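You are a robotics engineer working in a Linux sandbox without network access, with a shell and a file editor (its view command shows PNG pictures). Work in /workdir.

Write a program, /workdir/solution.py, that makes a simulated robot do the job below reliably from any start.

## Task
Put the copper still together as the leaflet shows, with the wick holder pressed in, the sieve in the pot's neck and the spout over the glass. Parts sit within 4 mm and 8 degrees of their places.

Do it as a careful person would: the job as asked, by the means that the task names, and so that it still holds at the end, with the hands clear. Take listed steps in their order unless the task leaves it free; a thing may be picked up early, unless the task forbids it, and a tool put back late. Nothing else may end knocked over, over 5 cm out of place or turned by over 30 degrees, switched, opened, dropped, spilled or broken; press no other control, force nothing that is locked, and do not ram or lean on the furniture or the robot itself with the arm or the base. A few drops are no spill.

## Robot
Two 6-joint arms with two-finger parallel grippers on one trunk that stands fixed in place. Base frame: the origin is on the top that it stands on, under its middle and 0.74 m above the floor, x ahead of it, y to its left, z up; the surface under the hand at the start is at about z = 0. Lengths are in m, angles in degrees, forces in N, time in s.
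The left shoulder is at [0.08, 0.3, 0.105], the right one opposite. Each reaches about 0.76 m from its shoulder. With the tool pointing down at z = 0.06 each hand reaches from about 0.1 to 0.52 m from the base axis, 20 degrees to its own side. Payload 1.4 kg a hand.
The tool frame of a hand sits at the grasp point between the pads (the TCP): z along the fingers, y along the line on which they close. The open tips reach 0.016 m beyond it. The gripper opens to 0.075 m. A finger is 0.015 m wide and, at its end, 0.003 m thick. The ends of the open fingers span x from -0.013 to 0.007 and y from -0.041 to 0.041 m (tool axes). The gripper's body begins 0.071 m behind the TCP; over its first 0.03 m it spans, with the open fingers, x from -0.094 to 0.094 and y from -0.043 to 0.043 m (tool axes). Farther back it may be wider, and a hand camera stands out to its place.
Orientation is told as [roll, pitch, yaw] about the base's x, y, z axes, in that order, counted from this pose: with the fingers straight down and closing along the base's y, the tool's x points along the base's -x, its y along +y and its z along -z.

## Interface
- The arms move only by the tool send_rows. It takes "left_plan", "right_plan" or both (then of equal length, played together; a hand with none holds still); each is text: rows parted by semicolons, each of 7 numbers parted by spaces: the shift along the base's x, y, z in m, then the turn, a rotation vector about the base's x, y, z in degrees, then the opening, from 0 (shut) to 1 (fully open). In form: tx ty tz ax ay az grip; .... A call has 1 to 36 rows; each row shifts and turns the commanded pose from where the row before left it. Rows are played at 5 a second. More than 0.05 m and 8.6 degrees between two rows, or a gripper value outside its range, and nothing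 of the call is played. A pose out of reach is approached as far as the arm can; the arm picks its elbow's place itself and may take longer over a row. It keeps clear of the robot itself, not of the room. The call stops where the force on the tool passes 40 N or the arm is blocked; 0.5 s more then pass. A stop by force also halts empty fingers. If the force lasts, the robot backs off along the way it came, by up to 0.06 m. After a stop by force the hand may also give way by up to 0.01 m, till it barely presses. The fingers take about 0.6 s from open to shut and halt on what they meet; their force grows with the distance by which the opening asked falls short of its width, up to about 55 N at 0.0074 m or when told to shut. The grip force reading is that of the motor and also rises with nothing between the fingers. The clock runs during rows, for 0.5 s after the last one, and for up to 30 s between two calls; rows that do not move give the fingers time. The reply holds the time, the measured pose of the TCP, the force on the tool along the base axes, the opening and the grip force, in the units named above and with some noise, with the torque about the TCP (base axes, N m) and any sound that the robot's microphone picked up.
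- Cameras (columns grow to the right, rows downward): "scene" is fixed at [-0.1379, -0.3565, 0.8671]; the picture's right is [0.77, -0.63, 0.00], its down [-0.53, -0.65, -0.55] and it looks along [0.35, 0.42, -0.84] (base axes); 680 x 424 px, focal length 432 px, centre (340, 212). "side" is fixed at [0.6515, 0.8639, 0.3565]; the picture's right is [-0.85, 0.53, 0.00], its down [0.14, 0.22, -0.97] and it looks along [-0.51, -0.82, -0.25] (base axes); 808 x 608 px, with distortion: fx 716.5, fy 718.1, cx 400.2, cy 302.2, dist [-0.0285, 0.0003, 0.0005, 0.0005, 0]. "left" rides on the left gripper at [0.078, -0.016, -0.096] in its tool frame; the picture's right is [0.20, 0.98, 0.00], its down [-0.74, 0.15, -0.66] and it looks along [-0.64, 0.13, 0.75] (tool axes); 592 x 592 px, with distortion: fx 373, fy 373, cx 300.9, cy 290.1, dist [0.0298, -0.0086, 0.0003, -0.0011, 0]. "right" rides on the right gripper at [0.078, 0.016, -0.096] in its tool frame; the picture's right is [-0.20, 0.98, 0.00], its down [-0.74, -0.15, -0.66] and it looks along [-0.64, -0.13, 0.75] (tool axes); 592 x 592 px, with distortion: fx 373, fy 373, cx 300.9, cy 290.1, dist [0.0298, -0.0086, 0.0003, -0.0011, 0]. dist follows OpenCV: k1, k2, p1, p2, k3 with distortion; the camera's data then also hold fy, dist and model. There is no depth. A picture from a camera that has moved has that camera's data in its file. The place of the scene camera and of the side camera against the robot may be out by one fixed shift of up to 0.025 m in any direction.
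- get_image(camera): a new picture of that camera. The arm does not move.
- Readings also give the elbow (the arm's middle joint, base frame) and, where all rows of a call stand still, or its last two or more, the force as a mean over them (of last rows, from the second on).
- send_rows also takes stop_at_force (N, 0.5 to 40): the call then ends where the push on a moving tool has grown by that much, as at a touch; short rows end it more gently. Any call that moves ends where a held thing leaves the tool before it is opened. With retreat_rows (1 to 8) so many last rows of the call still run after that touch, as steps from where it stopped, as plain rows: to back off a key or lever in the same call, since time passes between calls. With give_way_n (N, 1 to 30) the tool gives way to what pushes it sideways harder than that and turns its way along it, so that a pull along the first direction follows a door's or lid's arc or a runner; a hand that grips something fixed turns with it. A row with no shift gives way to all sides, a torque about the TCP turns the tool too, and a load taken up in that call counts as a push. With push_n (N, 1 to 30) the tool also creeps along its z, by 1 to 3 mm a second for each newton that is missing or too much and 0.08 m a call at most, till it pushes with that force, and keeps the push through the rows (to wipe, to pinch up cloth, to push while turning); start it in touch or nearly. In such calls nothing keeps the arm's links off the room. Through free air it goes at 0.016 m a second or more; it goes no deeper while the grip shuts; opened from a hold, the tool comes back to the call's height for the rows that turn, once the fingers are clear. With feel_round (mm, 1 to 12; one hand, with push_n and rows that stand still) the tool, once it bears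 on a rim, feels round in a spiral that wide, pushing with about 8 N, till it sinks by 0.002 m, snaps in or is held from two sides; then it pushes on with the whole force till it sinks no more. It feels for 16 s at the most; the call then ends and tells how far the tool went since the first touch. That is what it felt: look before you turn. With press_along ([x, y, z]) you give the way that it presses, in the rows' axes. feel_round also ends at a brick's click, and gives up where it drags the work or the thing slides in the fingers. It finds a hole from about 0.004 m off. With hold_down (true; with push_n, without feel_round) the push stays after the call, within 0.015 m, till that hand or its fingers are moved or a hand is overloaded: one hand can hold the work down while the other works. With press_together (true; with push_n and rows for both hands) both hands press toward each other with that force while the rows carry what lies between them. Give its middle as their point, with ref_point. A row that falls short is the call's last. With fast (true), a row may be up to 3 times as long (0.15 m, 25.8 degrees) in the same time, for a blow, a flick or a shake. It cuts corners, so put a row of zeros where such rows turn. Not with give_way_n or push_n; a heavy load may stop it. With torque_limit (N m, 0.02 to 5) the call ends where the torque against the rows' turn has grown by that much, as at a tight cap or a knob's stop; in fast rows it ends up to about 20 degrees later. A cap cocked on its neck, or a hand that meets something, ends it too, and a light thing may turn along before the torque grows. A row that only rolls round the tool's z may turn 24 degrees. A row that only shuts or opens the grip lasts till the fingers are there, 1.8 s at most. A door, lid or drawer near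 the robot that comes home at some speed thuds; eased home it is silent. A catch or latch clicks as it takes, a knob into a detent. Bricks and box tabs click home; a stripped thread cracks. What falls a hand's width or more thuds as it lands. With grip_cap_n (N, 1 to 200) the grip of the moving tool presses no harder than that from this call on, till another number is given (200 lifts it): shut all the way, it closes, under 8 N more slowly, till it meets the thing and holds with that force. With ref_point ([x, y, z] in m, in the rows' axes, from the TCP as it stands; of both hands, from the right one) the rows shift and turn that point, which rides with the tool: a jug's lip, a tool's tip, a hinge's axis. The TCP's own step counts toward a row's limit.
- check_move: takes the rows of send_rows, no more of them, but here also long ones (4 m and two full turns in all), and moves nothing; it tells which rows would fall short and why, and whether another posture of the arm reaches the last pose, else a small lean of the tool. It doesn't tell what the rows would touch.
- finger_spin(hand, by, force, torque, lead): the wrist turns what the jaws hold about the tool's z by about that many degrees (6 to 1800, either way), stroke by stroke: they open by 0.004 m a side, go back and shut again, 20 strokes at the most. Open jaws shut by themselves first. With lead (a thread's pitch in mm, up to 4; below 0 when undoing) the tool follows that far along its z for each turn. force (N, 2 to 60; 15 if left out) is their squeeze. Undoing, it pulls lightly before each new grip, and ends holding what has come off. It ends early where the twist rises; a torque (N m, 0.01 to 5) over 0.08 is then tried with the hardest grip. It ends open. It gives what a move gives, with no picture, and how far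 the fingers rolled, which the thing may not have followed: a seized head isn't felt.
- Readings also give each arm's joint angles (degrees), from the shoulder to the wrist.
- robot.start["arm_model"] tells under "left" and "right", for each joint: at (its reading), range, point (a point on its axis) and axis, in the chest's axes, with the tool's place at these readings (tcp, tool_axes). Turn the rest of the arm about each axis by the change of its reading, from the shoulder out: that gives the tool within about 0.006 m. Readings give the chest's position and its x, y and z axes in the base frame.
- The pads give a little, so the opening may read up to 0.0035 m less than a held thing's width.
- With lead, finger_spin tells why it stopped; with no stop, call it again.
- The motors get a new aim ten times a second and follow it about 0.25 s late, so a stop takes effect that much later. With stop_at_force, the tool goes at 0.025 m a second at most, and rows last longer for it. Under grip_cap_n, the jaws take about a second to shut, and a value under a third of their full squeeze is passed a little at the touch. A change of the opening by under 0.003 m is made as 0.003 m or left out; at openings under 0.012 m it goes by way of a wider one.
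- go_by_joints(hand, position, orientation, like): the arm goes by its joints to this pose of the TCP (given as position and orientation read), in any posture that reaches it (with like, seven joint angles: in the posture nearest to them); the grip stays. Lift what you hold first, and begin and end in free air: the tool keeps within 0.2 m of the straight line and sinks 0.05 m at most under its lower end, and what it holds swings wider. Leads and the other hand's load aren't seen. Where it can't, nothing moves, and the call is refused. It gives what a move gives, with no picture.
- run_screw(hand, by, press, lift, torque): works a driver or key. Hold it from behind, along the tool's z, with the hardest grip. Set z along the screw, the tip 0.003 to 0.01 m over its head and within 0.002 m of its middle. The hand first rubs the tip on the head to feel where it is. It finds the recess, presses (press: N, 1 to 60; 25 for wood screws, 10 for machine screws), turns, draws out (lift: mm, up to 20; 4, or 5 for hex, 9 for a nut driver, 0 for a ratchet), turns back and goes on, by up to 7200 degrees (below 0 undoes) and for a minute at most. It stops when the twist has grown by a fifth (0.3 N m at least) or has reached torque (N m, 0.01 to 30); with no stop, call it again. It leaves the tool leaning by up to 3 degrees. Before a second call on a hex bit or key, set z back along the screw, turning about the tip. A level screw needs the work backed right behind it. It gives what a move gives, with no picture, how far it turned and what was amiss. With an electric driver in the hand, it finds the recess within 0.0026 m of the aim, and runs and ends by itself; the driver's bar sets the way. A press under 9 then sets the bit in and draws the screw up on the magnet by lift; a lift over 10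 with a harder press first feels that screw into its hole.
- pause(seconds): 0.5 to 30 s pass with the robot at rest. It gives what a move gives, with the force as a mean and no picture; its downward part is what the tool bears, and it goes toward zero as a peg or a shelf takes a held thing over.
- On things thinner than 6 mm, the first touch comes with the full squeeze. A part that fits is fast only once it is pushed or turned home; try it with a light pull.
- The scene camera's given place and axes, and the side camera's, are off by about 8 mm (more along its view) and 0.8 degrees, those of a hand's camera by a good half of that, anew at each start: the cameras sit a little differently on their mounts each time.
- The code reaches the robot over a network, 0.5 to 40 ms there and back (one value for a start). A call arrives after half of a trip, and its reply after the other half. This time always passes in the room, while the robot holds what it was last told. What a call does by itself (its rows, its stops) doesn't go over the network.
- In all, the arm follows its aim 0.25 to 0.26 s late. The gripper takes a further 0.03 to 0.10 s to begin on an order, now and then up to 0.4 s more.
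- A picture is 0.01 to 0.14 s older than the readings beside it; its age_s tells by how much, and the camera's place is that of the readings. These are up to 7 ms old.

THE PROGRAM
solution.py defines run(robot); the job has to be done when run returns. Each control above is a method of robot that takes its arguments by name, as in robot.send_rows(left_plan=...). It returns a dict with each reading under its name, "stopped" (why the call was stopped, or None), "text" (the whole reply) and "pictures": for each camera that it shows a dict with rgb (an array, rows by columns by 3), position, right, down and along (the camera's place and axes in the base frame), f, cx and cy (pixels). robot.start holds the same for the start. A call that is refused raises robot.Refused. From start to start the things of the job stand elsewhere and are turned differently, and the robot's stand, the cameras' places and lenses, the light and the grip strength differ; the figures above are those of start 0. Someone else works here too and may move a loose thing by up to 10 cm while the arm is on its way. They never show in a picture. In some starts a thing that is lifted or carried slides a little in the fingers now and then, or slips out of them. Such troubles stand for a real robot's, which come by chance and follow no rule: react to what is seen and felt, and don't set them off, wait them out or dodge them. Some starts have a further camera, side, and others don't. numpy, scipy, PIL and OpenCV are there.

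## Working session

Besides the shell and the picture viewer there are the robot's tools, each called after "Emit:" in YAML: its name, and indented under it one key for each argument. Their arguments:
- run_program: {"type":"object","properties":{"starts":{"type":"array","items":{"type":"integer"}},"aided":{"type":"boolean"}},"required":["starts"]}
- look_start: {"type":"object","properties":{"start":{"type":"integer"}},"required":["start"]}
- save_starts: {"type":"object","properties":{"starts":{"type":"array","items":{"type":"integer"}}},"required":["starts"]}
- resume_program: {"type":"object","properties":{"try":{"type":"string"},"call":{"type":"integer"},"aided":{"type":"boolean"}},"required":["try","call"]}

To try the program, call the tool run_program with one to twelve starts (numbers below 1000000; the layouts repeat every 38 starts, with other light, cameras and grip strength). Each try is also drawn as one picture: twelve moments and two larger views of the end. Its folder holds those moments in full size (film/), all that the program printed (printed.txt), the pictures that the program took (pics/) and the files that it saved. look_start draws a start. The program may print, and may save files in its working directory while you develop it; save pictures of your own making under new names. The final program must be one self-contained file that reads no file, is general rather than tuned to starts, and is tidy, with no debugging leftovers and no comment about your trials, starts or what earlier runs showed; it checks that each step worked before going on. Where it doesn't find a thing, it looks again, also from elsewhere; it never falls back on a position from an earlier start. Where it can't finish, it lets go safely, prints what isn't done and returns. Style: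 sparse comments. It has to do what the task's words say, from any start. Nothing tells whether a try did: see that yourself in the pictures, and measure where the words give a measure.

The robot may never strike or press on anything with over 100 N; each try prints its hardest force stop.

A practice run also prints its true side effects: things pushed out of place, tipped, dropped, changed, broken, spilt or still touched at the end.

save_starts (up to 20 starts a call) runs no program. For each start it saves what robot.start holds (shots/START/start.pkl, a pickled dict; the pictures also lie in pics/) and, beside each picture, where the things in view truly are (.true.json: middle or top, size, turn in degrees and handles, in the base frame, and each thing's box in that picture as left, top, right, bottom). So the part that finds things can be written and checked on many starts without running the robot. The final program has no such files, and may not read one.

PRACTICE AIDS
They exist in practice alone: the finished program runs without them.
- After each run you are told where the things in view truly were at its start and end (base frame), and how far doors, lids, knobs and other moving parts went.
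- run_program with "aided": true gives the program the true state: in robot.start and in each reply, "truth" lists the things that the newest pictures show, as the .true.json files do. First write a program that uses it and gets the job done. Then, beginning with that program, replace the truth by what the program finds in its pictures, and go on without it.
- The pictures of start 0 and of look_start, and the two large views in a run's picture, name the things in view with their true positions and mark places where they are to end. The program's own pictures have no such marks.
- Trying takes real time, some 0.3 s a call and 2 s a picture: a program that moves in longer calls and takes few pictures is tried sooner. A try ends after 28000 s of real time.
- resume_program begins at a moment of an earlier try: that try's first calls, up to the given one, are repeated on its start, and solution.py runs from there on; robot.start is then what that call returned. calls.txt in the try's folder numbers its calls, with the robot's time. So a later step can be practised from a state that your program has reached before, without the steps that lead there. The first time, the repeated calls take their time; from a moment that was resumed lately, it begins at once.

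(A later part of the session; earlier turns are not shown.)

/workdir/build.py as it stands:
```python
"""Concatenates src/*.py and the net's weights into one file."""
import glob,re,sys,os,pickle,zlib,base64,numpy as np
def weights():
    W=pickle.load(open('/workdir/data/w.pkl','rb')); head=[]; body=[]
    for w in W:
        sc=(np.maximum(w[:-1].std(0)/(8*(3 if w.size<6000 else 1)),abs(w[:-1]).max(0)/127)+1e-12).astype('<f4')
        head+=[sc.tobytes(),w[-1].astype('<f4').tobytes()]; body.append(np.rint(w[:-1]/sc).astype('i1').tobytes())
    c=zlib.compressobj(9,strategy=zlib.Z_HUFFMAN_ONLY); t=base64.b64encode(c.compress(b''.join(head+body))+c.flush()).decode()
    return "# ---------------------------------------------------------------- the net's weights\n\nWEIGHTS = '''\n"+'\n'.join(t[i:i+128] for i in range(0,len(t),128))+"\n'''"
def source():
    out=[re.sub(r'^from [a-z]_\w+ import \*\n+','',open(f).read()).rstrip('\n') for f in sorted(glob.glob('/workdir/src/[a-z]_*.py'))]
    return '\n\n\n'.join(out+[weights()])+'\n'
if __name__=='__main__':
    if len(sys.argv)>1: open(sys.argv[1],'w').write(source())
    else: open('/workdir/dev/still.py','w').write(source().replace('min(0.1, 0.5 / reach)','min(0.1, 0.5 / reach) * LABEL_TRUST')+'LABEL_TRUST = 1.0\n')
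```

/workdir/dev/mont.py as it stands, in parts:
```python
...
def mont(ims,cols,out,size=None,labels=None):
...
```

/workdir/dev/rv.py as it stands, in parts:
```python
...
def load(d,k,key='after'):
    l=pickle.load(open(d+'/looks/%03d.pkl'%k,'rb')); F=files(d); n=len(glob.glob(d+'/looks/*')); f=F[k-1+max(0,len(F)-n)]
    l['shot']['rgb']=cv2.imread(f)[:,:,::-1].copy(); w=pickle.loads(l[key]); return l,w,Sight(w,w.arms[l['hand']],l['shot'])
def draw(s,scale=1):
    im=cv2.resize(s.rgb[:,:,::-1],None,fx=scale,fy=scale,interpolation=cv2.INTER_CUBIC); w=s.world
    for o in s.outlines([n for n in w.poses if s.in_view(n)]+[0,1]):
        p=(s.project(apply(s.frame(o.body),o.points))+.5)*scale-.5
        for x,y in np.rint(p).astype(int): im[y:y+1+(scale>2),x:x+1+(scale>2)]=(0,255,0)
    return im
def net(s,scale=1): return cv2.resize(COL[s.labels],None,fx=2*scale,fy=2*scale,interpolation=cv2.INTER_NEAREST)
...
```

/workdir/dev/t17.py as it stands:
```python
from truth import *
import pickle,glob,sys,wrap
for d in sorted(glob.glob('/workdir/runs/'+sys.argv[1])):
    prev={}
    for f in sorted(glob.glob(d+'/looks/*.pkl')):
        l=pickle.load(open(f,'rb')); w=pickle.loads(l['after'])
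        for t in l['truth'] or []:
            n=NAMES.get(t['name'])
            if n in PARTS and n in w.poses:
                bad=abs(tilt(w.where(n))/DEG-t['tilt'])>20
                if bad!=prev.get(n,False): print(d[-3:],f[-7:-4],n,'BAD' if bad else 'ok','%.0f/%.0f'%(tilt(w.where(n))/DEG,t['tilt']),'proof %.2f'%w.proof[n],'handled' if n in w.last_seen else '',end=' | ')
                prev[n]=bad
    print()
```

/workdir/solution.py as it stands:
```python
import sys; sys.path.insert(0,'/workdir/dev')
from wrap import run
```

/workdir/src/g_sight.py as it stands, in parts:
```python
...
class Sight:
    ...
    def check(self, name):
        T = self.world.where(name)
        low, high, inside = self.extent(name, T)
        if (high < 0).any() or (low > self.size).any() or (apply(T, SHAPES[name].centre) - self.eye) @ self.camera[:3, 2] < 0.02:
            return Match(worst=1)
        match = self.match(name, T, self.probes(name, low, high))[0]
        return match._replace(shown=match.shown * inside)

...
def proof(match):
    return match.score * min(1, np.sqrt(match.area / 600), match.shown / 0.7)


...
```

Emit:
run_program:
  starts: [279,280,281,282,283,284,285,286,287,288,289,290]
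  aided: true

```text
start 279: the program ran to its end; ended at 715 s after 484 calls; force stops 0; side effects: none; picture: runs/050_start279/film.png
truly, at the start (base frame, m): spirit burner middle [0.492, 0.457, 0.015], turned -169.0 degrees; iron trivet middle [0.183, 0.71, 0.034], turned -61.0 degrees; copper pot middle [0.123, 0.518, 0.045], turned 25.0 degrees; herb sieve middle [0.272, 0.441, 0.019], turned -80.0 degrees; copper column middle [0.479, 0.351, 0.029], turned 60.0 degrees; copper onion dome middle [0.474, 0.674, 0.037], turned -4.0 degrees; small glass middle [0.489, 0.143, 0.02], turned 83.0 degrees; copper cooling pail middle [0.173, 0.194, 0.045], turned -67.0 degrees; copper coil middle [0.588, -0.059, 0.024], turned -30.0 degrees; swan neck pipe middle [0.47, -0.035, 0.077], turned -90.0 degrees; round thermometer middle [0.205, -0.215, 0.016], turned -174.0 degrees; wick holder middle [0.369, -0.064, 0.011], turned -59.0 degrees; leaflet middle [0.649, 0.25, 0.133], turned -90.0 degrees; oak stave middle [0.375, -0.693, 0.048], turned -180.0 degrees; oak stave middle [0.285, -0.693, 0.048], turned -180.0 degrees
truly, at the end (base frame, m): spirit burner middle [0.33, 0.324, 0.035], turned 178.0 degrees; iron trivet middle [0.33, 0.324, 0.054], turned -90.0 degrees; copper pot middle [0.33, 0.324, 0.125], turned -70.0 degrees; herb sieve middle [0.329, 0.324, 0.169], turned -123.0 degrees; copper column middle [0.329, 0.324, 0.187], turned 127.0 degrees; copper onion dome middle [0.329, 0.325, 0.24], turned -78.0 degrees; small glass middle [0.331, 0.128, 0.04], turned -107.0 degrees; copper cooling pail middle [0.33, 0.181, 0.115], turned -89.0 degrees; copper coil middle [0.329, 0.194, 0.135], turned 127.0 degrees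; swan neck pipe middle [0.329, 0.26, 0.251], turned -90.0 degrees; round thermometer middle [0.329, 0.325, 0.316], turned -114.0 degrees; wick holder middle [0.33, 0.324, 0.055], turned 154.0 degrees
t 715 calls 484 pics 143 cpu 94 MB 212 todo []

start 280: the program ran to its end; ended at 567 s after 401 calls; force stops 0; side effects: none; picture: runs/050_start280/film.png
truly, at the start (base frame, m): spirit burner middle [0.203, 0.114, 0.015], turned 50.0 degrees; iron trivet middle [0.475, 0.086, 0.034], turned 79.0 degrees; copper pot middle [0.481, 0.325, 0.045], turned -55.0 degrees; herb sieve middle [0.079, 0.168, 0.019], turned 131.0 degrees; copper column middle [0.49, -0.146, 0.029], turned -67.0 degrees; copper onion dome middle [0.22, 0.356, 0.037], turned 120.0 degrees; small glass middle [0.215, -0.15, 0.02], turned 65.0 degrees; copper cooling pail middle [0.133, -0.508, 0.045], turned -91.0 degrees; copper coil middle [0.142, -0.023, 0.024], turned -51.0 degrees; swan neck pipe middle [0.47, -0.335, 0.077], turned -90.0 degrees; round thermometer middle [0.538, -0.28, 0.016], turned 66.0 degrees; wick holder middle [0.378, -0.437, 0.011], turned -102.0 degrees; leaflet middle [0.651, -0.026, 0.133], turned -90.0 degrees
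truly, at the end (base frame, m): spirit burner middle [0.331, 0.024, 0.035], turned 54.0 degrees; iron trivet middle [0.33, 0.025, 0.054], turned 30.0 degrees; copper pot middle [0.329, 0.025, 0.125], turned -115.0 degrees; herb sieve middle [0.33, 0.025, 0.169], turned 102.0 degrees; copper column middle [0.329, 0.025, 0.187], turned -51.0 degrees; copper onion dome middle [0.328, 0.026, 0.24], turned 15.0 degrees; small glass middle [0.33, -0.17, 0.04], turned 155.0 degrees; copper cooling pail middle [0.33, -0.119, 0.115], turned -89.0 degrees; copper coil middle [0.33, -0.105, 0.135], turned -152.0 degrees; swan neck pipe middle [0.329, -0.04, 0.251], turned -89.0 degrees; round thermometer middle [0.329, 0.026, 0.316], turned 69.0 degrees; wick holder middle [0.331, 0.024, 0.055], turned 164.0 degrees
t 567 calls 401 pics 113 cpu 60 MB 204 todo []

start 281: the program ran to its end; ended at 623 s after 428 calls; force stops 0; side effects: none; picture: runs/050_start281/film.png
truly, at the start (base frame, m): spirit burner middle [0.111, 0.11, 0.015], turned 110.0 degrees; iron trivet middle [0.288, 0.248, 0.034], turned 122.0 degrees; copper pot middle [0.569, 0.196, 0.045], turned -20.0 degrees; herb sieve middle [0.21, 0.012, 0.019], turned -124.0 degrees; copper column middle [0.332, 0.131, 0.029], turned 37.0 degrees; copper onion dome middle [0.442, 0.379, 0.037], turned 118.0 degrees; small glass middle [0.382, -0.32, 0.02], turned 108.0 degrees; copper cooling pail middle [0.457, -0.133, 0.045], turned -168.0 degrees; copper coil middle [0.114, -0.095, 0.024], turned -6.0 degrees; swan neck pipe middle [0.47, -0.385, 0.077], turned -90.0 degrees; round thermometer middle [0.168, -0.402, 0.016], turned -91.0 degrees; wick holder middle [0.449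, -0.495, 0.011], turned 36.0 degrees; leaflet middle [0.642, -0.148, 0.133], turned -91.0 degrees
truly, at the end (base frame, m): spirit burner middle [0.331, -0.024, 0.035], turned 96.0 degrees; iron trivet middle [0.33, -0.026, 0.054], turned 150.0 degrees; copper pot middle [0.329, -0.026, 0.125], turned -53.0 degrees; herb sieve middle [0.329, -0.026, 0.169], turned -140.0 degrees; copper column middle [0.329, -0.027, 0.187], turned 95.0 degrees; copper onion dome middle [0.329, -0.026, 0.24], turned 57.0 degrees; small glass middle [0.329, -0.221, 0.04], turned 123.0 degrees; copper cooling pail middle [0.33, -0.168, 0.115], turned -90.0 degrees; copper coil middle [0.33, -0.155, 0.135], turned -157.0 degrees; swan neck pipe middle [0.33, -0.091, 0.251], turned -90.0 degrees; round thermometer middle [0.329, -0.026, 0.316], turned -91.0 degrees; wick holder middle [0.331, -0.024, 0.055], turned -149.0 degrees
t 623 calls 428 pics 117 cpu 60 MB 200 todo []

start 282: the program ran to its end; ended at 646 s after 430 calls; force stops 0; side effects: none; picture: runs/050_start282/film.png
truly, at the start (base frame, m): spirit burner middle [0.474, 0.317, 0.015], turned -19.0 degrees; iron trivet middle [0.463, -0.004, 0.034], turned -126.0 degrees; copper pot middle [0.195, 0.291, 0.045], turned 175.0 degrees; herb sieve middle [0.519, 0.241, 0.019], turned 0.0 degrees; copper column middle [0.429, 0.156, 0.029], turned -174.0 degrees; copper onion dome middle [0.33, 0.189, 0.037], turned -114.0 degrees; small glass middle [0.142, -0.397, 0.02], turned 107.0 degrees; copper cooling pail middle [0.345, -0.426, 0.045], turned -63.0 degrees; copper coil middle [0.504, -0.294, 0.024], turned -129.0 degrees; swan neck pipe middle [0.47, -0.435, 0.077], turned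 -90.0 degrees; round thermometer middle [0.153, -0.236, 0.016], turned -172.0 degrees; wick holder middle [0.201, -0.193, 0.011], turned -75.0 degrees
truly, at the end (base frame, m): spirit burner middle [0.331, -0.075, 0.035], turned -79.0 degrees; iron trivet middle [0.33, -0.074, 0.054], turned -90.0 degrees; copper pot middle [0.329, -0.075, 0.125], turned 113.0 degrees; herb sieve middle [0.329, -0.076, 0.169], turned -57.0 degrees; copper column middle [0.329, -0.075, 0.187], turned -120.0 degrees; copper onion dome middle [0.329, -0.076, 0.24], turned -82.0 degrees; small glass middle [0.331, -0.27, 0.04], turned 110.0 degrees; copper cooling pail middle [0.33, -0.218, 0.115], turned -93.0 degrees; copper coil middle [0.331, -0.206, 0.135], turned 165.0 degrees; swan neck pipe middle [0.33, -0.14, 0.251], turned -89.0 degrees; round thermometer middle [0.329, -0.075, 0.316], turned -25.0 degrees; wick holder middle [0.331, -0.075, 0.055], turned -92.0 degrees; leaflet middle [0.649, -0.15, 0.133], turned -90.0 degrees
t 646 calls 430 pics 126 cpu 83 MB 192 todo []

start 283: the program ran to its end; ended at 800 s after 492 calls; force stops 0; side effects: none; picture: runs/050_start283/film.png
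truly, at the start (base frame, m): spirit burner middle [0.216, 0.063, 0.015], turned 59.0 degrees; iron trivet middle [0.457, 0.037, 0.034], turned 9.0 degrees; copper pot middle [0.109, 0.081, 0.045], turned 92.0 degrees; herb sieve middle [0.317, 0.026, 0.019], turned -158.0 degrees; copper column middle [0.471, -0.144, 0.029], turned 169.0 degrees; copper onion dome middle [0.238, 0.326, 0.037], turned 145.0 degrees; small glass middle [0.155, -0.238, 0.02], turned 145.0 degrees; copper cooling pail middle [0.194, -0.092, 0.045], turned 85.0 degrees; copper coil middle [0.358, -0.442, 0.024], turned 77.0 degrees; swan neck pipe middle [0.47, -0.435, 0.077], turned -90.0 degrees; round thermometer middle [0.372, -0.539, 0.016], turned 56.0 degrees; wick holder middle [0.516, -0.422, 0.011], turned -106.0 degrees
truly, at the end (base frame, m): spirit burner middle [0.331, -0.075, 0.035], turned 47.0 degrees; iron trivet middle [0.33, -0.075, 0.054], turned 30.0 degrees; copper pot middle [0.331, -0.076, 0.125], turned 88.0 degrees; herb sieve middle [0.331, -0.076, 0.169], turned -99.0 degrees; copper column middle [0.331, -0.076, 0.187], turned 137.0 degrees; copper onion dome middle [0.331, -0.076, 0.24], turned 39.0 degrees; small glass middle [0.33, -0.271, 0.04], turned 55.0 degrees; copper cooling pail middle [0.331, -0.219, 0.115], turned -90.0 degrees; copper coil middle [0.331, -0.206, 0.135], turned -171.0 degrees; swan neck pipe middle [0.331, -0.141, 0.251], turned -90.0 degrees; round thermometer middle [0.331, -0.075, 0.316], turned 169.0 degrees; wick holder middle [0.331, -0.075, 0.055], turned 130.0 degrees
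t 800 calls 492 pics 144 cpu 103 MB 218 todo []

start 284: the program ran to its end; ended at 700 s after 458 calls; force stops 0; side effects: none; picture: runs/050_start284/film.png
truly, at the start (base frame, m): spirit burner middle [0.337, 0.293, 0.015], turned 80.0 degrees; iron trivet middle [0.178, 0.442, 0.034], turned -99.0 degrees; copper pot middle [0.447, 0.163, 0.045], turned -148.0 degrees; herb sieve middle [0.444, 0.007, 0.019], turned -168.0 degrees; copper column middle [0.256, 0.221, 0.029], turned -161.0 degrees; copper onion dome middle [0.313, 0.539, 0.037], turned 108.0 degrees; small glass middle [0.218, 0.072, 0.02], turned 58.0 degrees; copper cooling pail middle [0.065, -0.149, 0.045], turned -80.0 degrees; copper coil middle [0.203, -0.355, 0.024], turned -94.0 degrees; swan neck pipe middle [0.47, -0.235, 0.077], turned -90.0 degrees; round thermometer middle [0.512, -0.057, 0.016], turned 159.0 degrees; wick holder middle [0.309, -0.242, 0.014], turned -8.0 degrees; leaflet middle [0.649, 0.05, 0.133], turned -90.0 degrees
truly, at the end (base frame, m): spirit burner middle [0.33, 0.126, 0.035], turned 17.0 degrees; iron trivet middle [0.33, 0.124, 0.054], turned 150.0 degrees; copper pot middle [0.33, 0.124, 0.125], turned -160.0 degrees; copper column middle [0.33, 0.124, 0.187], turned -147.0 degrees; copper onion dome middle [0.33, 0.124, 0.24], turned 62.0 degrees; small glass middle [0.331, -0.07, 0.04], turned 148.0 degrees; copper cooling pail middle [0.329, -0.018, 0.115], turned -93.0 degrees; copper coil middle [0.33, -0.005, 0.135], turned 90.0 degrees; swan neck pipe middle [0.33, 0.06, 0.251], turned -90.0 degrees; round thermometer middle [0.331, 0.125, 0.316], turned 91.0 degrees; wick holder middle [0.33, 0.126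, 0.055], turned 175.0 degrees
t 700 calls 458 pics 140 cpu 90 MB 254 todo []

start 285: the program ran to its end; ended at 557 s after 387 calls; force stops 0; side effects: none; picture: runs/050_start285/film.png
truly, at the start (base frame, m): spirit burner middle [0.459, 0.435, 0.015], turned 75.0 degrees; iron trivet middle [0.429, 0.596, 0.034], turned -24.0 degrees; copper pot middle [0.58, 0.501, 0.045], turned 177.0 degrees; herb sieve middle [0.431, 0.295, 0.019], turned -171.0 degrees; copper column middle [0.482, 0.219, 0.029], turned -90.0 degrees; copper onion dome middle [0.207, 0.388, 0.037], turned 158.0 degrees; small glass middle [0.389, -0.098, 0.02], turned -159.0 degrees; copper cooling pail middle [0.159, -0.126, 0.045], turned 174.0 degrees; copper coil middle [0.202, 0.004, 0.024], turned -78.0 degrees; swan neck pipe middle [0.47, -0.135, 0.077], turned -90.0 degrees; round thermometer middle [0.226, -0.208, 0.016], turned -34.0 degrees; wick holder middle [0.212, 0.065, 0.011], turned -22.0 degrees; leaflet middle [0.649, 0.15, 0.133], turned -90.0 degrees
truly, at the end (base frame, m): spirit burner middle [0.33, 0.224, 0.035], turned 15.0 degrees; iron trivet middle [0.33, 0.225, 0.054], turned -90.0 degrees; copper pot middle [0.33, 0.224, 0.125], turned 134.0 degrees; herb sieve middle [0.33, 0.224, 0.169], turned -142.0 degrees; copper column middle [0.329, 0.224, 0.187], turned -33.0 degrees; copper onion dome middle [0.329, 0.224, 0.24], turned 68.0 degrees; small glass middle [0.33, 0.03, 0.04], turned -53.0 degrees; copper cooling pail middle [0.331, 0.082, 0.115], turned -89.0 degrees; copper coil middle [0.331, 0.095, 0.135], turned -177.0 degrees; swan neck pipe middle [0.33, 0.16, 0.251], turned -89.0 degrees; round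 thermometer middle [0.33, 0.225, 0.316], turned 10.0 degrees; wick holder middle [0.33, 0.224, 0.055], turned 106.0 degrees
t 557 calls 387 pics 118 cpu 61 MB 204 todo []

start 286: the program ran to its end; ended at 834 s after 519 calls; force stops 0; side effects: none; picture: runs/050_start286/film.png
truly, at the start (base frame, m): spirit burner middle [0.19, 0.015, 0.015], turned -37.0 degrees; iron trivet middle [0.275, 0.434, 0.034], turned -170.0 degrees; copper pot middle [0.443, 0.285, 0.045], turned -35.0 degrees; herb sieve middle [0.475, 0.132, 0.019], turned -172.0 degrees; copper column middle [0.489, 0.444, 0.029], turned 37.0 degrees; copper onion dome middle [0.401, 0.43, 0.037], turned -90.0 degrees; small glass middle [0.21, 0.106, 0.02], turned -104.0 degrees; copper cooling pail middle [0.4, -0.312, 0.045], turned 94.0 degrees; copper coil middle [0.334, -0.298, 0.024], turned -9.0 degrees; swan neck pipe middle [0.47, -0.185, 0.077], turned -90.0 degrees; round thermometer middle [0.556, -0.156, 0.016], turned 126.0 degrees; wick holder middle [0.316, -0.338, 0.011], turned -44.0 degrees; leaflet middle [0.633, 0.105, 0.133], turned -93.0 degrees
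truly, at the end (base frame, m): spirit burner middle [0.331, 0.174, 0.035], turned 58.0 degrees; iron trivet middle [0.33, 0.175, 0.054], turned 150.0 degrees; copper pot middle [0.33, 0.175, 0.125], turned -110.0 degrees; copper column middle [0.329, 0.175, 0.187], turned -49.0 degrees; copper onion dome middle [0.329, 0.175, 0.24], turned 139.0 degrees; small glass middle [0.331, -0.02, 0.04], turned -74.0 degrees; copper cooling pail middle [0.33, 0.032, 0.115], turned -91.0 degrees; copper coil middle [0.33, 0.045, 0.135], turned -75.0 degrees; swan neck pipe middle [0.33, 0.11, 0.251], turned -90.0 degrees; round thermometer middle [0.33, 0.175, 0.316], turned 55.0 degrees; wick holder middle [0.331, 0.174, 0.055], turned 126.0 degrees
t 834 calls 519 pics 152 cpu 119 MB 351 todo []

start 287: the program ran to its end; ended at 625 s after 411 calls; force stops 0; side effects: none; picture: runs/050_start287/film.png
truly, at the start (base frame, m): spirit burner middle [0.302, 0.368, 0.015], turned -149.0 degrees; iron trivet middle [0.143, 0.562, 0.034], turned -89.0 degrees; copper pot middle [0.485, 0.478, 0.045], turned 97.0 degrees; herb sieve middle [0.461, 0.257, 0.019], turned 43.0 degrees; copper column middle [0.296, 0.467, 0.029], turned -82.0 degrees; copper onion dome middle [0.44, 0.373, 0.037], turned -177.0 degrees; small glass middle [0.077, -0.13, 0.02], turned 119.0 degrees; copper cooling pail middle [0.448, 0.124, 0.045], turned -52.0 degrees; copper coil middle [0.437, -0.308, 0.024], turned 106.0 degrees; swan neck pipe middle [0.47, -0.135, 0.077], turned -90.0 degrees; round thermometer middle [0.319, -0.094, 0.016], turned -153.0 degrees; wick holder middle [0.497, -0.03, 0.011], turned -90.0 degrees; leaflet middle [0.626, 0.161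, 0.133], turned -88.0 degrees
truly, at the end (base frame, m): spirit burner middle [0.33, 0.225, 0.035], turned -178.0 degrees; iron trivet middle [0.33, 0.225, 0.054], turned 150.0 degrees; copper pot middle [0.33, 0.225, 0.125], turned 41.0 degrees; herb sieve middle [0.331, 0.224, 0.169], turned 75.0 degrees; copper column middle [0.33, 0.225, 0.187], turned -63.0 degrees; copper onion dome middle [0.33, 0.225, 0.24], turned 155.0 degrees; small glass middle [0.331, 0.029, 0.04], turned 60.0 degrees; copper cooling pail middle [0.33, 0.081, 0.115], turned -89.0 degrees; copper coil middle [0.329, 0.095, 0.135], turned -151.0 degrees; swan neck pipe middle [0.33, 0.16, 0.251], turned -90.0 degrees; round thermometer middle [0.33, 0.226, 0.316], turned -165.0 degrees; wick holder middle [0.33, 0.225, 0.055], turned 115.0 degrees; leaflet middle [0.626, 0.161, 0.133], turned -88.0 degrees
t 624 calls 411 pics 127 cpu 121 MB 222 todo []

start 288: the program ran to its end; ended at 622 s after 424 calls; force stops 0; side effects: none; picture: runs/050_start288/film.png
truly, at the start (base frame, m): spirit burner middle [0.381, 0.727, 0.015], turned -7.0 degrees; iron trivet middle [0.324, 0.54, 0.034], turned -91.0 degrees; copper pot middle [0.482, 0.546, 0.045], turned 180.0 degrees; herb sieve middle [0.1, 0.594, 0.019], turned 166.0 degrees; copper column middle [0.468, 0.117, 0.029], turned -29.0 degrees; copper onion dome middle [0.337, 0.646, 0.037], turned 166.0 degrees; small glass middle [0.479, 0.286, 0.02], turned -69.0 degrees; copper cooling pail middle [0.374, 0.007, 0.045], turned 2.0 degrees; copper coil middle [0.21, 0.052, 0.024], turned -84.0 degrees; swan neck pipe middle [0.47, -0.035, 0.077], turned -90.0 degrees; wick holder middle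 [0.43, 0.231, 0.011], turned 99.0 degrees; leaflet middle [0.649, 0.25, 0.133], turned -90.0 degrees; oak stave middle [0.285, -0.693, 0.048], turned -180.0 degrees
truly, at the end (base frame, m): spirit burner middle [0.331, 0.325, 0.035], turned -97.0 degrees; iron trivet middle [0.33, 0.324, 0.054], turned -90.0 degrees; copper pot middle [0.329, 0.325, 0.125], turned 160.0 degrees; herb sieve middle [0.329, 0.325, 0.169], turned 89.0 degrees; copper column middle [0.329, 0.324, 0.187], turned 86.0 degrees; copper onion dome middle [0.329, 0.324, 0.24], turned 149.0 degrees; small glass middle [0.331, 0.129, 0.04], turned -41.0 degrees; copper cooling pail middle [0.33, 0.181, 0.115], turned -88.0 degrees; copper coil middle [0.33, 0.194, 0.135], turned 76.0 degrees; swan neck pipe middle [0.329, 0.259, 0.251], turned -90.0 degrees; round thermometer middle [0.329, 0.325, 0.316], turned 85.0 degrees; wick holder middle [0.331, 0.325, 0.055], turned 118.0 degrees
t 622 calls 424 pics 130 cpu 74 MB 212 todo []

start 289: the program ran to its end; ended at 730 s after 489 calls; force stops 0; side effects: none; picture: runs/050_start289/film.png
truly, at the start (base frame, m): spirit burner middle [0.472, 0.042, 0.015], turned -144.0 degrees; iron trivet middle [0.189, 0.417, 0.034], turned -90.0 degrees; copper pot middle [0.472, 0.381, 0.045], turned -64.0 degrees; herb sieve middle [0.462, 0.141, 0.019], turned -68.0 degrees; copper column middle [0.227, 0.214, 0.029], turned -50.0 degrees; copper onion dome middle [0.347, 0.426, 0.037], turned -109.0 degrees; small glass middle [0.354, -0.323, 0.02], turned 126.0 degrees; copper cooling pail middle [0.183, -0.355, 0.045], turned -70.0 degrees; copper coil middle [0.467, -0.075, 0.024], turned 93.0 degrees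; swan neck pipe middle [0.47, -0.235, 0.077], turned -90.0 degrees; round thermometer middle [0.514, -0.221, 0.016], turned -41.0 degrees; wick holder middle [0.412, 0.079, 0.011], turned -74.0 degrees; leaflet middle [0.649, 0.05, 0.133], turned -90.0 degrees
truly, at the end (base frame, m): spirit burner middle [0.33, 0.124, 0.035], turned -159.0 degrees; iron trivet middle [0.33, 0.125, 0.054], turned 150.0 degrees; copper pot middle [0.33, 0.124, 0.125], turned -106.0 degrees; herb sieve middle [0.331, 0.124, 0.169], turned -40.0 degrees; copper column middle [0.33, 0.124, 0.187], turned 28.0 degrees; copper onion dome middle [0.33, 0.124, 0.24], turned 151.0 degrees; small glass middle [0.331, -0.07, 0.04], turned -144.0 degrees; copper cooling pail middle [0.33, -0.018, 0.115], turned -90.0 degrees; copper coil middle [0.331, -0.005, 0.135], turned -127.0 degrees; swan neck pipe middle [0.33, 0.06, 0.251], turned -90.0 degrees; round thermometer middle [0.331, 0.125, 0.316], turned -161.0 degrees; wick holder middle [0.33, 0.124, 0.055], turned 81.0 degrees
t 730 calls 489 pics 144 cpu 100 MB 202 todo []

start 290: the program ran to its end; ended at 622 s after 425 calls; force stops 0; side effects: none; picture: runs/050_start290/film.png
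truly, at the start (base frame, m): spirit burner middle [0.135, -0.053, 0.015], turned -105.0 degrees; iron trivet middle [0.136, 0.053, 0.034], turned 96.0 degrees; copper pot middle [0.61, 0.167, 0.045], turned 164.0 degrees; herb sieve middle [0.399, 0.183, 0.019], turned -38.0 degrees; copper column middle [0.192, -0.199, 0.029], turned -27.0 degrees; copper onion dome middle [0.232, 0.274, 0.037], turned 12.0 degrees; small glass middle [0.392, -0.553, 0.02], turned -92.0 degrees; copper cooling pail middle [0.172, -0.423, 0.045], turned 171.0 degrees; copper coil middle [0.442, -0.254, 0.024], turned 174.0 degrees; swan neck pipe middle [0.47, -0.435, 0.077], turned -90.0 degrees; round thermometer middle [0.311, -0.51, 0.01], turned 130.0 degrees; wick holder middle [0.495, -0.265, 0.011], turned 47.0 degrees
truly, at the end (base frame, m): spirit burner middle [0.331, -0.074, 0.035], turned -120.0 degrees; iron trivet middle [0.329, -0.075, 0.054], turned 30.0 degrees; copper pot middle [0.329, -0.075, 0.125], turned 114.0 degrees; herb sieve middle [0.329, -0.076, 0.169], turned -82.0 degrees; copper column middle [0.329, -0.076, 0.187], turned -95.0 degrees; copper onion dome middle [0.329, -0.076, 0.24], turned -17.0 degrees; small glass middle [0.329, -0.27, 0.04], turned -122.0 degrees; copper cooling pail middle [0.331, -0.218, 0.115], turned -90.0 degrees; copper coil middle [0.331, -0.205, 0.135], turned 114.0 degrees; swan neck pipe middle [0.33, -0.14, 0.251], turned -89.0 degrees; round thermometer middle [0.33, -0.075, 0.316], turned 166.0 degrees; wick holder middle [0.331, -0.074, 0.055], turned 119.0 degrees
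t 622 calls 425 pics 127 cpu 71 MB 194 todo []
```

```bash
cd /workdir; python3 build.py solution.py; grep -n '!!\|STOP\|REACH\|FORGET\|KNOCKED' runs/050_*/log.txt | grep -v "put together" | cut -c15-200; grep -c snap runs/050_*/log.txt | tr '\n' ' '; cd dev; python3 kicks.py '050_*' 12 | cut -c1-160; python3 t17.py '050_*' | grep -v '^$'
```

```text
279/log.txt:93:!! the fingers missed the pot
281/log.txt:204:   REACH right hand out of reach, approached as far as the arm can: row 2 (row 2: the arm would meet the robot's body; short by 0.004 m and 0.0 degrees) [[36.0, -20.0, 0.
281/log.txt:205:!! the right arm was stopped: out of reach
282/log.txt:32:  FORGET wick
282/log.txt:34:!! the wick has gone
282/log.txt:39:  FORGET wick
282/log.txt:130:  FORGET thermometer
283/log.txt:95:  FORGET pipe
284/log.txt:102:  FORGET thermometer
284/log.txt:164:!! the place is out of the right arm's reach
285/log.txt:203:   REACH left hand out of reach, approached as far as the arm can: row 3 (row 3: the arm would meet the robot's body; short by 0.004 m and 0.0 degrees) [[82.0, 41.0, 0.0,
285/log.txt:204:!! the left arm was stopped: out of reach
286/log.txt:99:   STOP stopped in row 5 (left hand): the held thing left the tool; the commanded pose is now the measured one
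286/log.txt:101:  FORGET pot
286/log.txt:102:!! the pot has slipped out of the hand
286/log.txt:107:  FORGET pot
286/log.txt:118:   STOP stopped in row 5 (left hand): the held thing left the tool; the commanded pose is now the measured one
286/log.txt:120:  FORGET pot
286/log.txt:121:!! the pot has slipped out of the hand
286/log.txt:183:   STOP stopped in row 5 (left hand): the held thing left the tool; the commanded pose is now the measured one
286/log.txt:185:  FORGET dome
286/log.txt:186:!! the dome has slipped out of the hand
286/log.txt:191:  FORGET dome
289/log.txt:68:!! the trivet lies elsewhere
289/log.txt:73:!! the trivet lies elsewhere
runs/050_start279/log.txt:1 runs/050_start280/log.txt:1 runs/050_start281/log.txt:1 runs/050_start282/log.txt:1 runs/050_start283/log.txt:1 runs/050_start284/log.txt:1 runs/050_start285/log.txt:1 runs/050_start286/log.txt:1 runs/050_start287/log.txt:1 runs/050_start288/log.txt:1 runs/050_start289/log.txt:1 runs/050_start290/log.txt:1 12 {'insert burner': 12, 'insert wick': 12, 'insert trivet': 12, 'insert pot': 14, 'insert sieve': 12, 'insert column': 12, 'insert dome': 13, 'insert glass': 1
279 015 pot BAD 115/0 proof 0.62  | 279 056 pot ok 0/0 proof 0.94  | 
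282 022 wick BAD 0/90 proof 0.00 handled | 282 023 wick ok 89/90 proof 0.79 handled | 
283 026 pipe BAD 23/94 proof 0.79 handled | 283 054 pipe ok 94/94 proof 0.66 handled | 
286 087 dome BAD 0/108 proof 0.00 handled | 286 088 dome ok 108/108 proof 0.88 handled | 
288 014 pot BAD 120/0 proof 0.64  | 288 015 pot ok 0/0 proof 0.90  | 
```

```bash
cd /workdir; sed -n 86,104p runs/050_start279/log.txt | cut -c1-180; echo; sed -n 22,48p runs/050_start283/log.txt | cut -c1-200;  sed -n 92,97p runs/050_start283/log.txt | cut -c1-200; cd dev; python3 - <<'E'
import rv,mont,pickle
from truth import *
ims=[];tags=[]
for run,k,name in(('050_start279',15,'pot'),('050_start279',53,'pot'),('050_start279',54,'pot'),('050_start288',14,'pot'),('050_start283',25,'pipe'),('050_start283',26,'pipe')):
    for key in('before','after'):
        l,w,s=rv.load('../runs/'+run,k,key)
        print(run,k,key,name in w.poses and (round(w.proof[name],2),np.round(s.check(name),2).tolist()))
    ims+=[rv.draw(s)[::-1,::-1].copy(),rv.net(s)[::-1,::-1].copy()]; tags+=[name+str(k),'']
mont.mont(ims,4,'/workdir/tmp/a.jpg',(444,336),tags)
E
```

```text
ADVANCE trivet call 154 t 234 cpu 42
ADVANCE pot call 154 t 234 cpu 42
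  plan pot left w 48 gap 56 d 6 lay lean 16 55 2.3s
  pick pot 
  pic 53 c156 l 0.3s pot:0.52/37368 triv:0.00/0 | triv[-1.1  3.6 -0.1]/0.1(0.0) pot[10.2 -1.2 -3. ]/119.0(0.0)
  pic 54 c158 l 0.4s pot:0.53/67738 | triv[-1.1  3.6 -0.1]/0.1(0.0) pot[ 9.7 -1.1 -3.2]/119.2(0.0)
  pic 55 c161 l 0.3s pot:0.50/122056 | triv[-1.1  3.6 -0.1]/0.1(0.0) pot[10.7 -0.1 -3.3]/119.3(0.0)
!! the fingers missed the pot
ADVANCE pot call 168 t 254 cpu 45
  pic 56 c170 l 0.3s pot:0.94/26915 | triv[-1.1  3.6 -0.1]/0.1(0.0) pot[-3.2  3.2 -0.1]/0.0(0.0)
  plan pot left w 48 gap 62 d 6 seat lean 30 30 0.1s
  pick pot 
  pic 57 c172 l 0.2s pot:0.93/22259 | triv[-1.1  3.6 -0.1]/0.1(0.0) pot[-3.1  3.1 -0.1]/0.0(0.0)
  pic 58 c174 l 0.2s pot:0.91/41058 | triv[-1.1  3.6 -0.1]/0.1(0.0) pot[-3.1  3.2 -0. ]/0.1(0.0)
  pic 59 c177 l 0.3s pot:0.95/61145 | triv[-1.1  3.6 -0.1]/0.1(0.0) pot[-3.2  3.2 -0. ]/0.1(0.0)
  pic 60 c182 l 0.2s pot:0.94/64938 | triv[-1.1  3.6 -0.1]/0.1(0.0) pot[-2.5  2.9  0.9]/1.9(2.0)
ADVANCE pot call 182 t 271 cpu 47
  plan pot left w 48 gap 62 d 0 seat lean None 30 0.0s
  insert pot 

  insert burner 
  pic 17 c43 r 0.3s boar:0.93/81287 burn:0.94/14165 | burn[11.8 -0.8 -0.7]/0.5(1.0)
  pic 18 c45 r 0.3s boar:0.95/93094 burn:0.94/14501 | burn[10.8 -1.6 -1.3]/0.3(0.0)
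  pic 19 c49 r 0.3s boar:0.94/103410 leaf:0.41/678 burn:0.94/14323 | burn[11.4 -0.8 -0.4]/0.4(0.0)
  release right  
  pic 20 c52 r 0.4s boar:0.93/84999 triv:0.02/114 colu:0.38/135 burn:0.93/10128 | burn[11.4 -0.5  0.2]/0.6(0.0)
ADVANCE burner call 52 t 86 cpu 12
ADVANCE wick call 52 t 86 cpu 12
  plan pipe right w 10 gap 24 d 12 lay lean 90 5 3.9s
  pick pipe 
  pic 21 c54 r 0.5s wick:0.75/1497 | burn[11.1 -0.4 -0. ]/0.0(0.0) wick[10.1 -1.1  0.2]/89.6(90.0)
  pic 22 c58 r 0.4s wick:0.80/2120 | burn[11.1 -0.4 -0. ]/0.0(0.0) wick[10.1 -1.2  0.2]/89.3(90.0)
  pic 23 c62 r 0.4s wick:0.79/2080 | burn[11.1 -0.4 -0. ]/0.0(0.0) wick[10.2 -1.2  0.2]/89.2(90.0)
ADVANCE wick call 62 t 106 cpu 18
  plan pipe right w 10 gap 24 d 0 lay lean None 89 0.5s
  lay pipe 
  pic 24 c65 r 0.3s leaf:0.43/3525 triv:0.24/176 burn:0.00/0 | burn[11.1 -0.4 -0. ]/0.0(0.0) wick[10.2 -1.2  0.3]/89.2(90.0)
  release right 
  pic 25 c70 r 0.9s burn:0.00/0 | burn[11.1 -0.4 -0. ]/0.0(0.0) wick[10.2 -1.2  0.3]/89.2(90.0)
ADVANCE wick call 70 t 123 cpu 20
  plan wick right w 22 gap 36 d 11 lay lean 8 0 3.6s
  pick wick 
   SOUND ['heard: thud']
  pic 26 c73 r 0.4s wick:0.79/1513 | burn[11.1 -0.4 -0. ]/0.0(0.0) wick[ 9.8 -1.3  0.4]/89.1(90.0)
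  pic 27 c75 r 0.4s wick:0.79/2380 | burn[11.1 -0.4 -0. ]/0.0(0.0) wick[10.  -1.3  0.2]/89.1(90.0)
  pic 28 c79 r 0.3s wick:0.85/3315 | burn[11.1 -0.4 -0. ]/0.0(0.0) wick[10.1 -1.3  0.1]/89.1(90.0)
  pic 29 c86 r 0.3s wick:0.84/3558 | burn[11.1 -0.4 -0. ]/0.0(0.0) wick[10.9 -2.   0.6]/88.8(90.0)
ADVANCE pot call 177 t 304 cpu 42
  plan pot left w 48 gap 62 d 6 seat lean 37 38 0.1s
  pick pot 
  FORGET pipe
  pic 50 c179 l 0.9s triv:0.68/1915 colu:0.25/288 pipe:0.00/3092 pot:0.94/24253 wick:0.34/191 | triv[10.6 -0.7 -0.2]/0.0(0.0) pot[11.6  0.4 -0.1]/0.0(0.0)
  pic 51 c181 l 1.0s triv:0.69/2110 colu:0.20/361 pot:0.95/43886 | triv[10.6 -0.7 -0.1]/0.1(0.0) pot[11.6  0.4 -0.1]/0.0(0.0)
050_start279 15 before False
050_start279 15 after (np.float64(0.62), [0.41, 0.06, 1777.38, 0.92, 0.0])
050_start279 53 before (np.float64(0.62), [0.55, 0.0, 35986.5, 0.73, 0.0])
050_start279 53 after (np.float64(0.62), [0.55, 0.0, 35365.5, 0.73, 0.0])
050_start279 54 before (np.float64(0.62), [0.52, 0.0, 68432.11, 0.79, 0.0])
050_start279 54 after (np.float64(0.62), [0.54, 0.0, 66538.41, 0.79, 0.0])
050_start288 14 before False
050_start288 14 after (np.float64(0.64), [0.56, 0.14, 1674.9, 0.99, 0.0])
050_start283 25 before (0.6, [0.09, 0.03, 11212.96, 0.93, 0.0])
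050_start283 25 after (np.float64(0.79), [0.79, 0.55, 16474.22, 0.96, 0.0])
050_start283 26 before (np.float64(0.79), [0, 1, 0, 0, 0])
050_start283 26 after (np.float64(0.79), [0, 1, 0, 0, 0])
```

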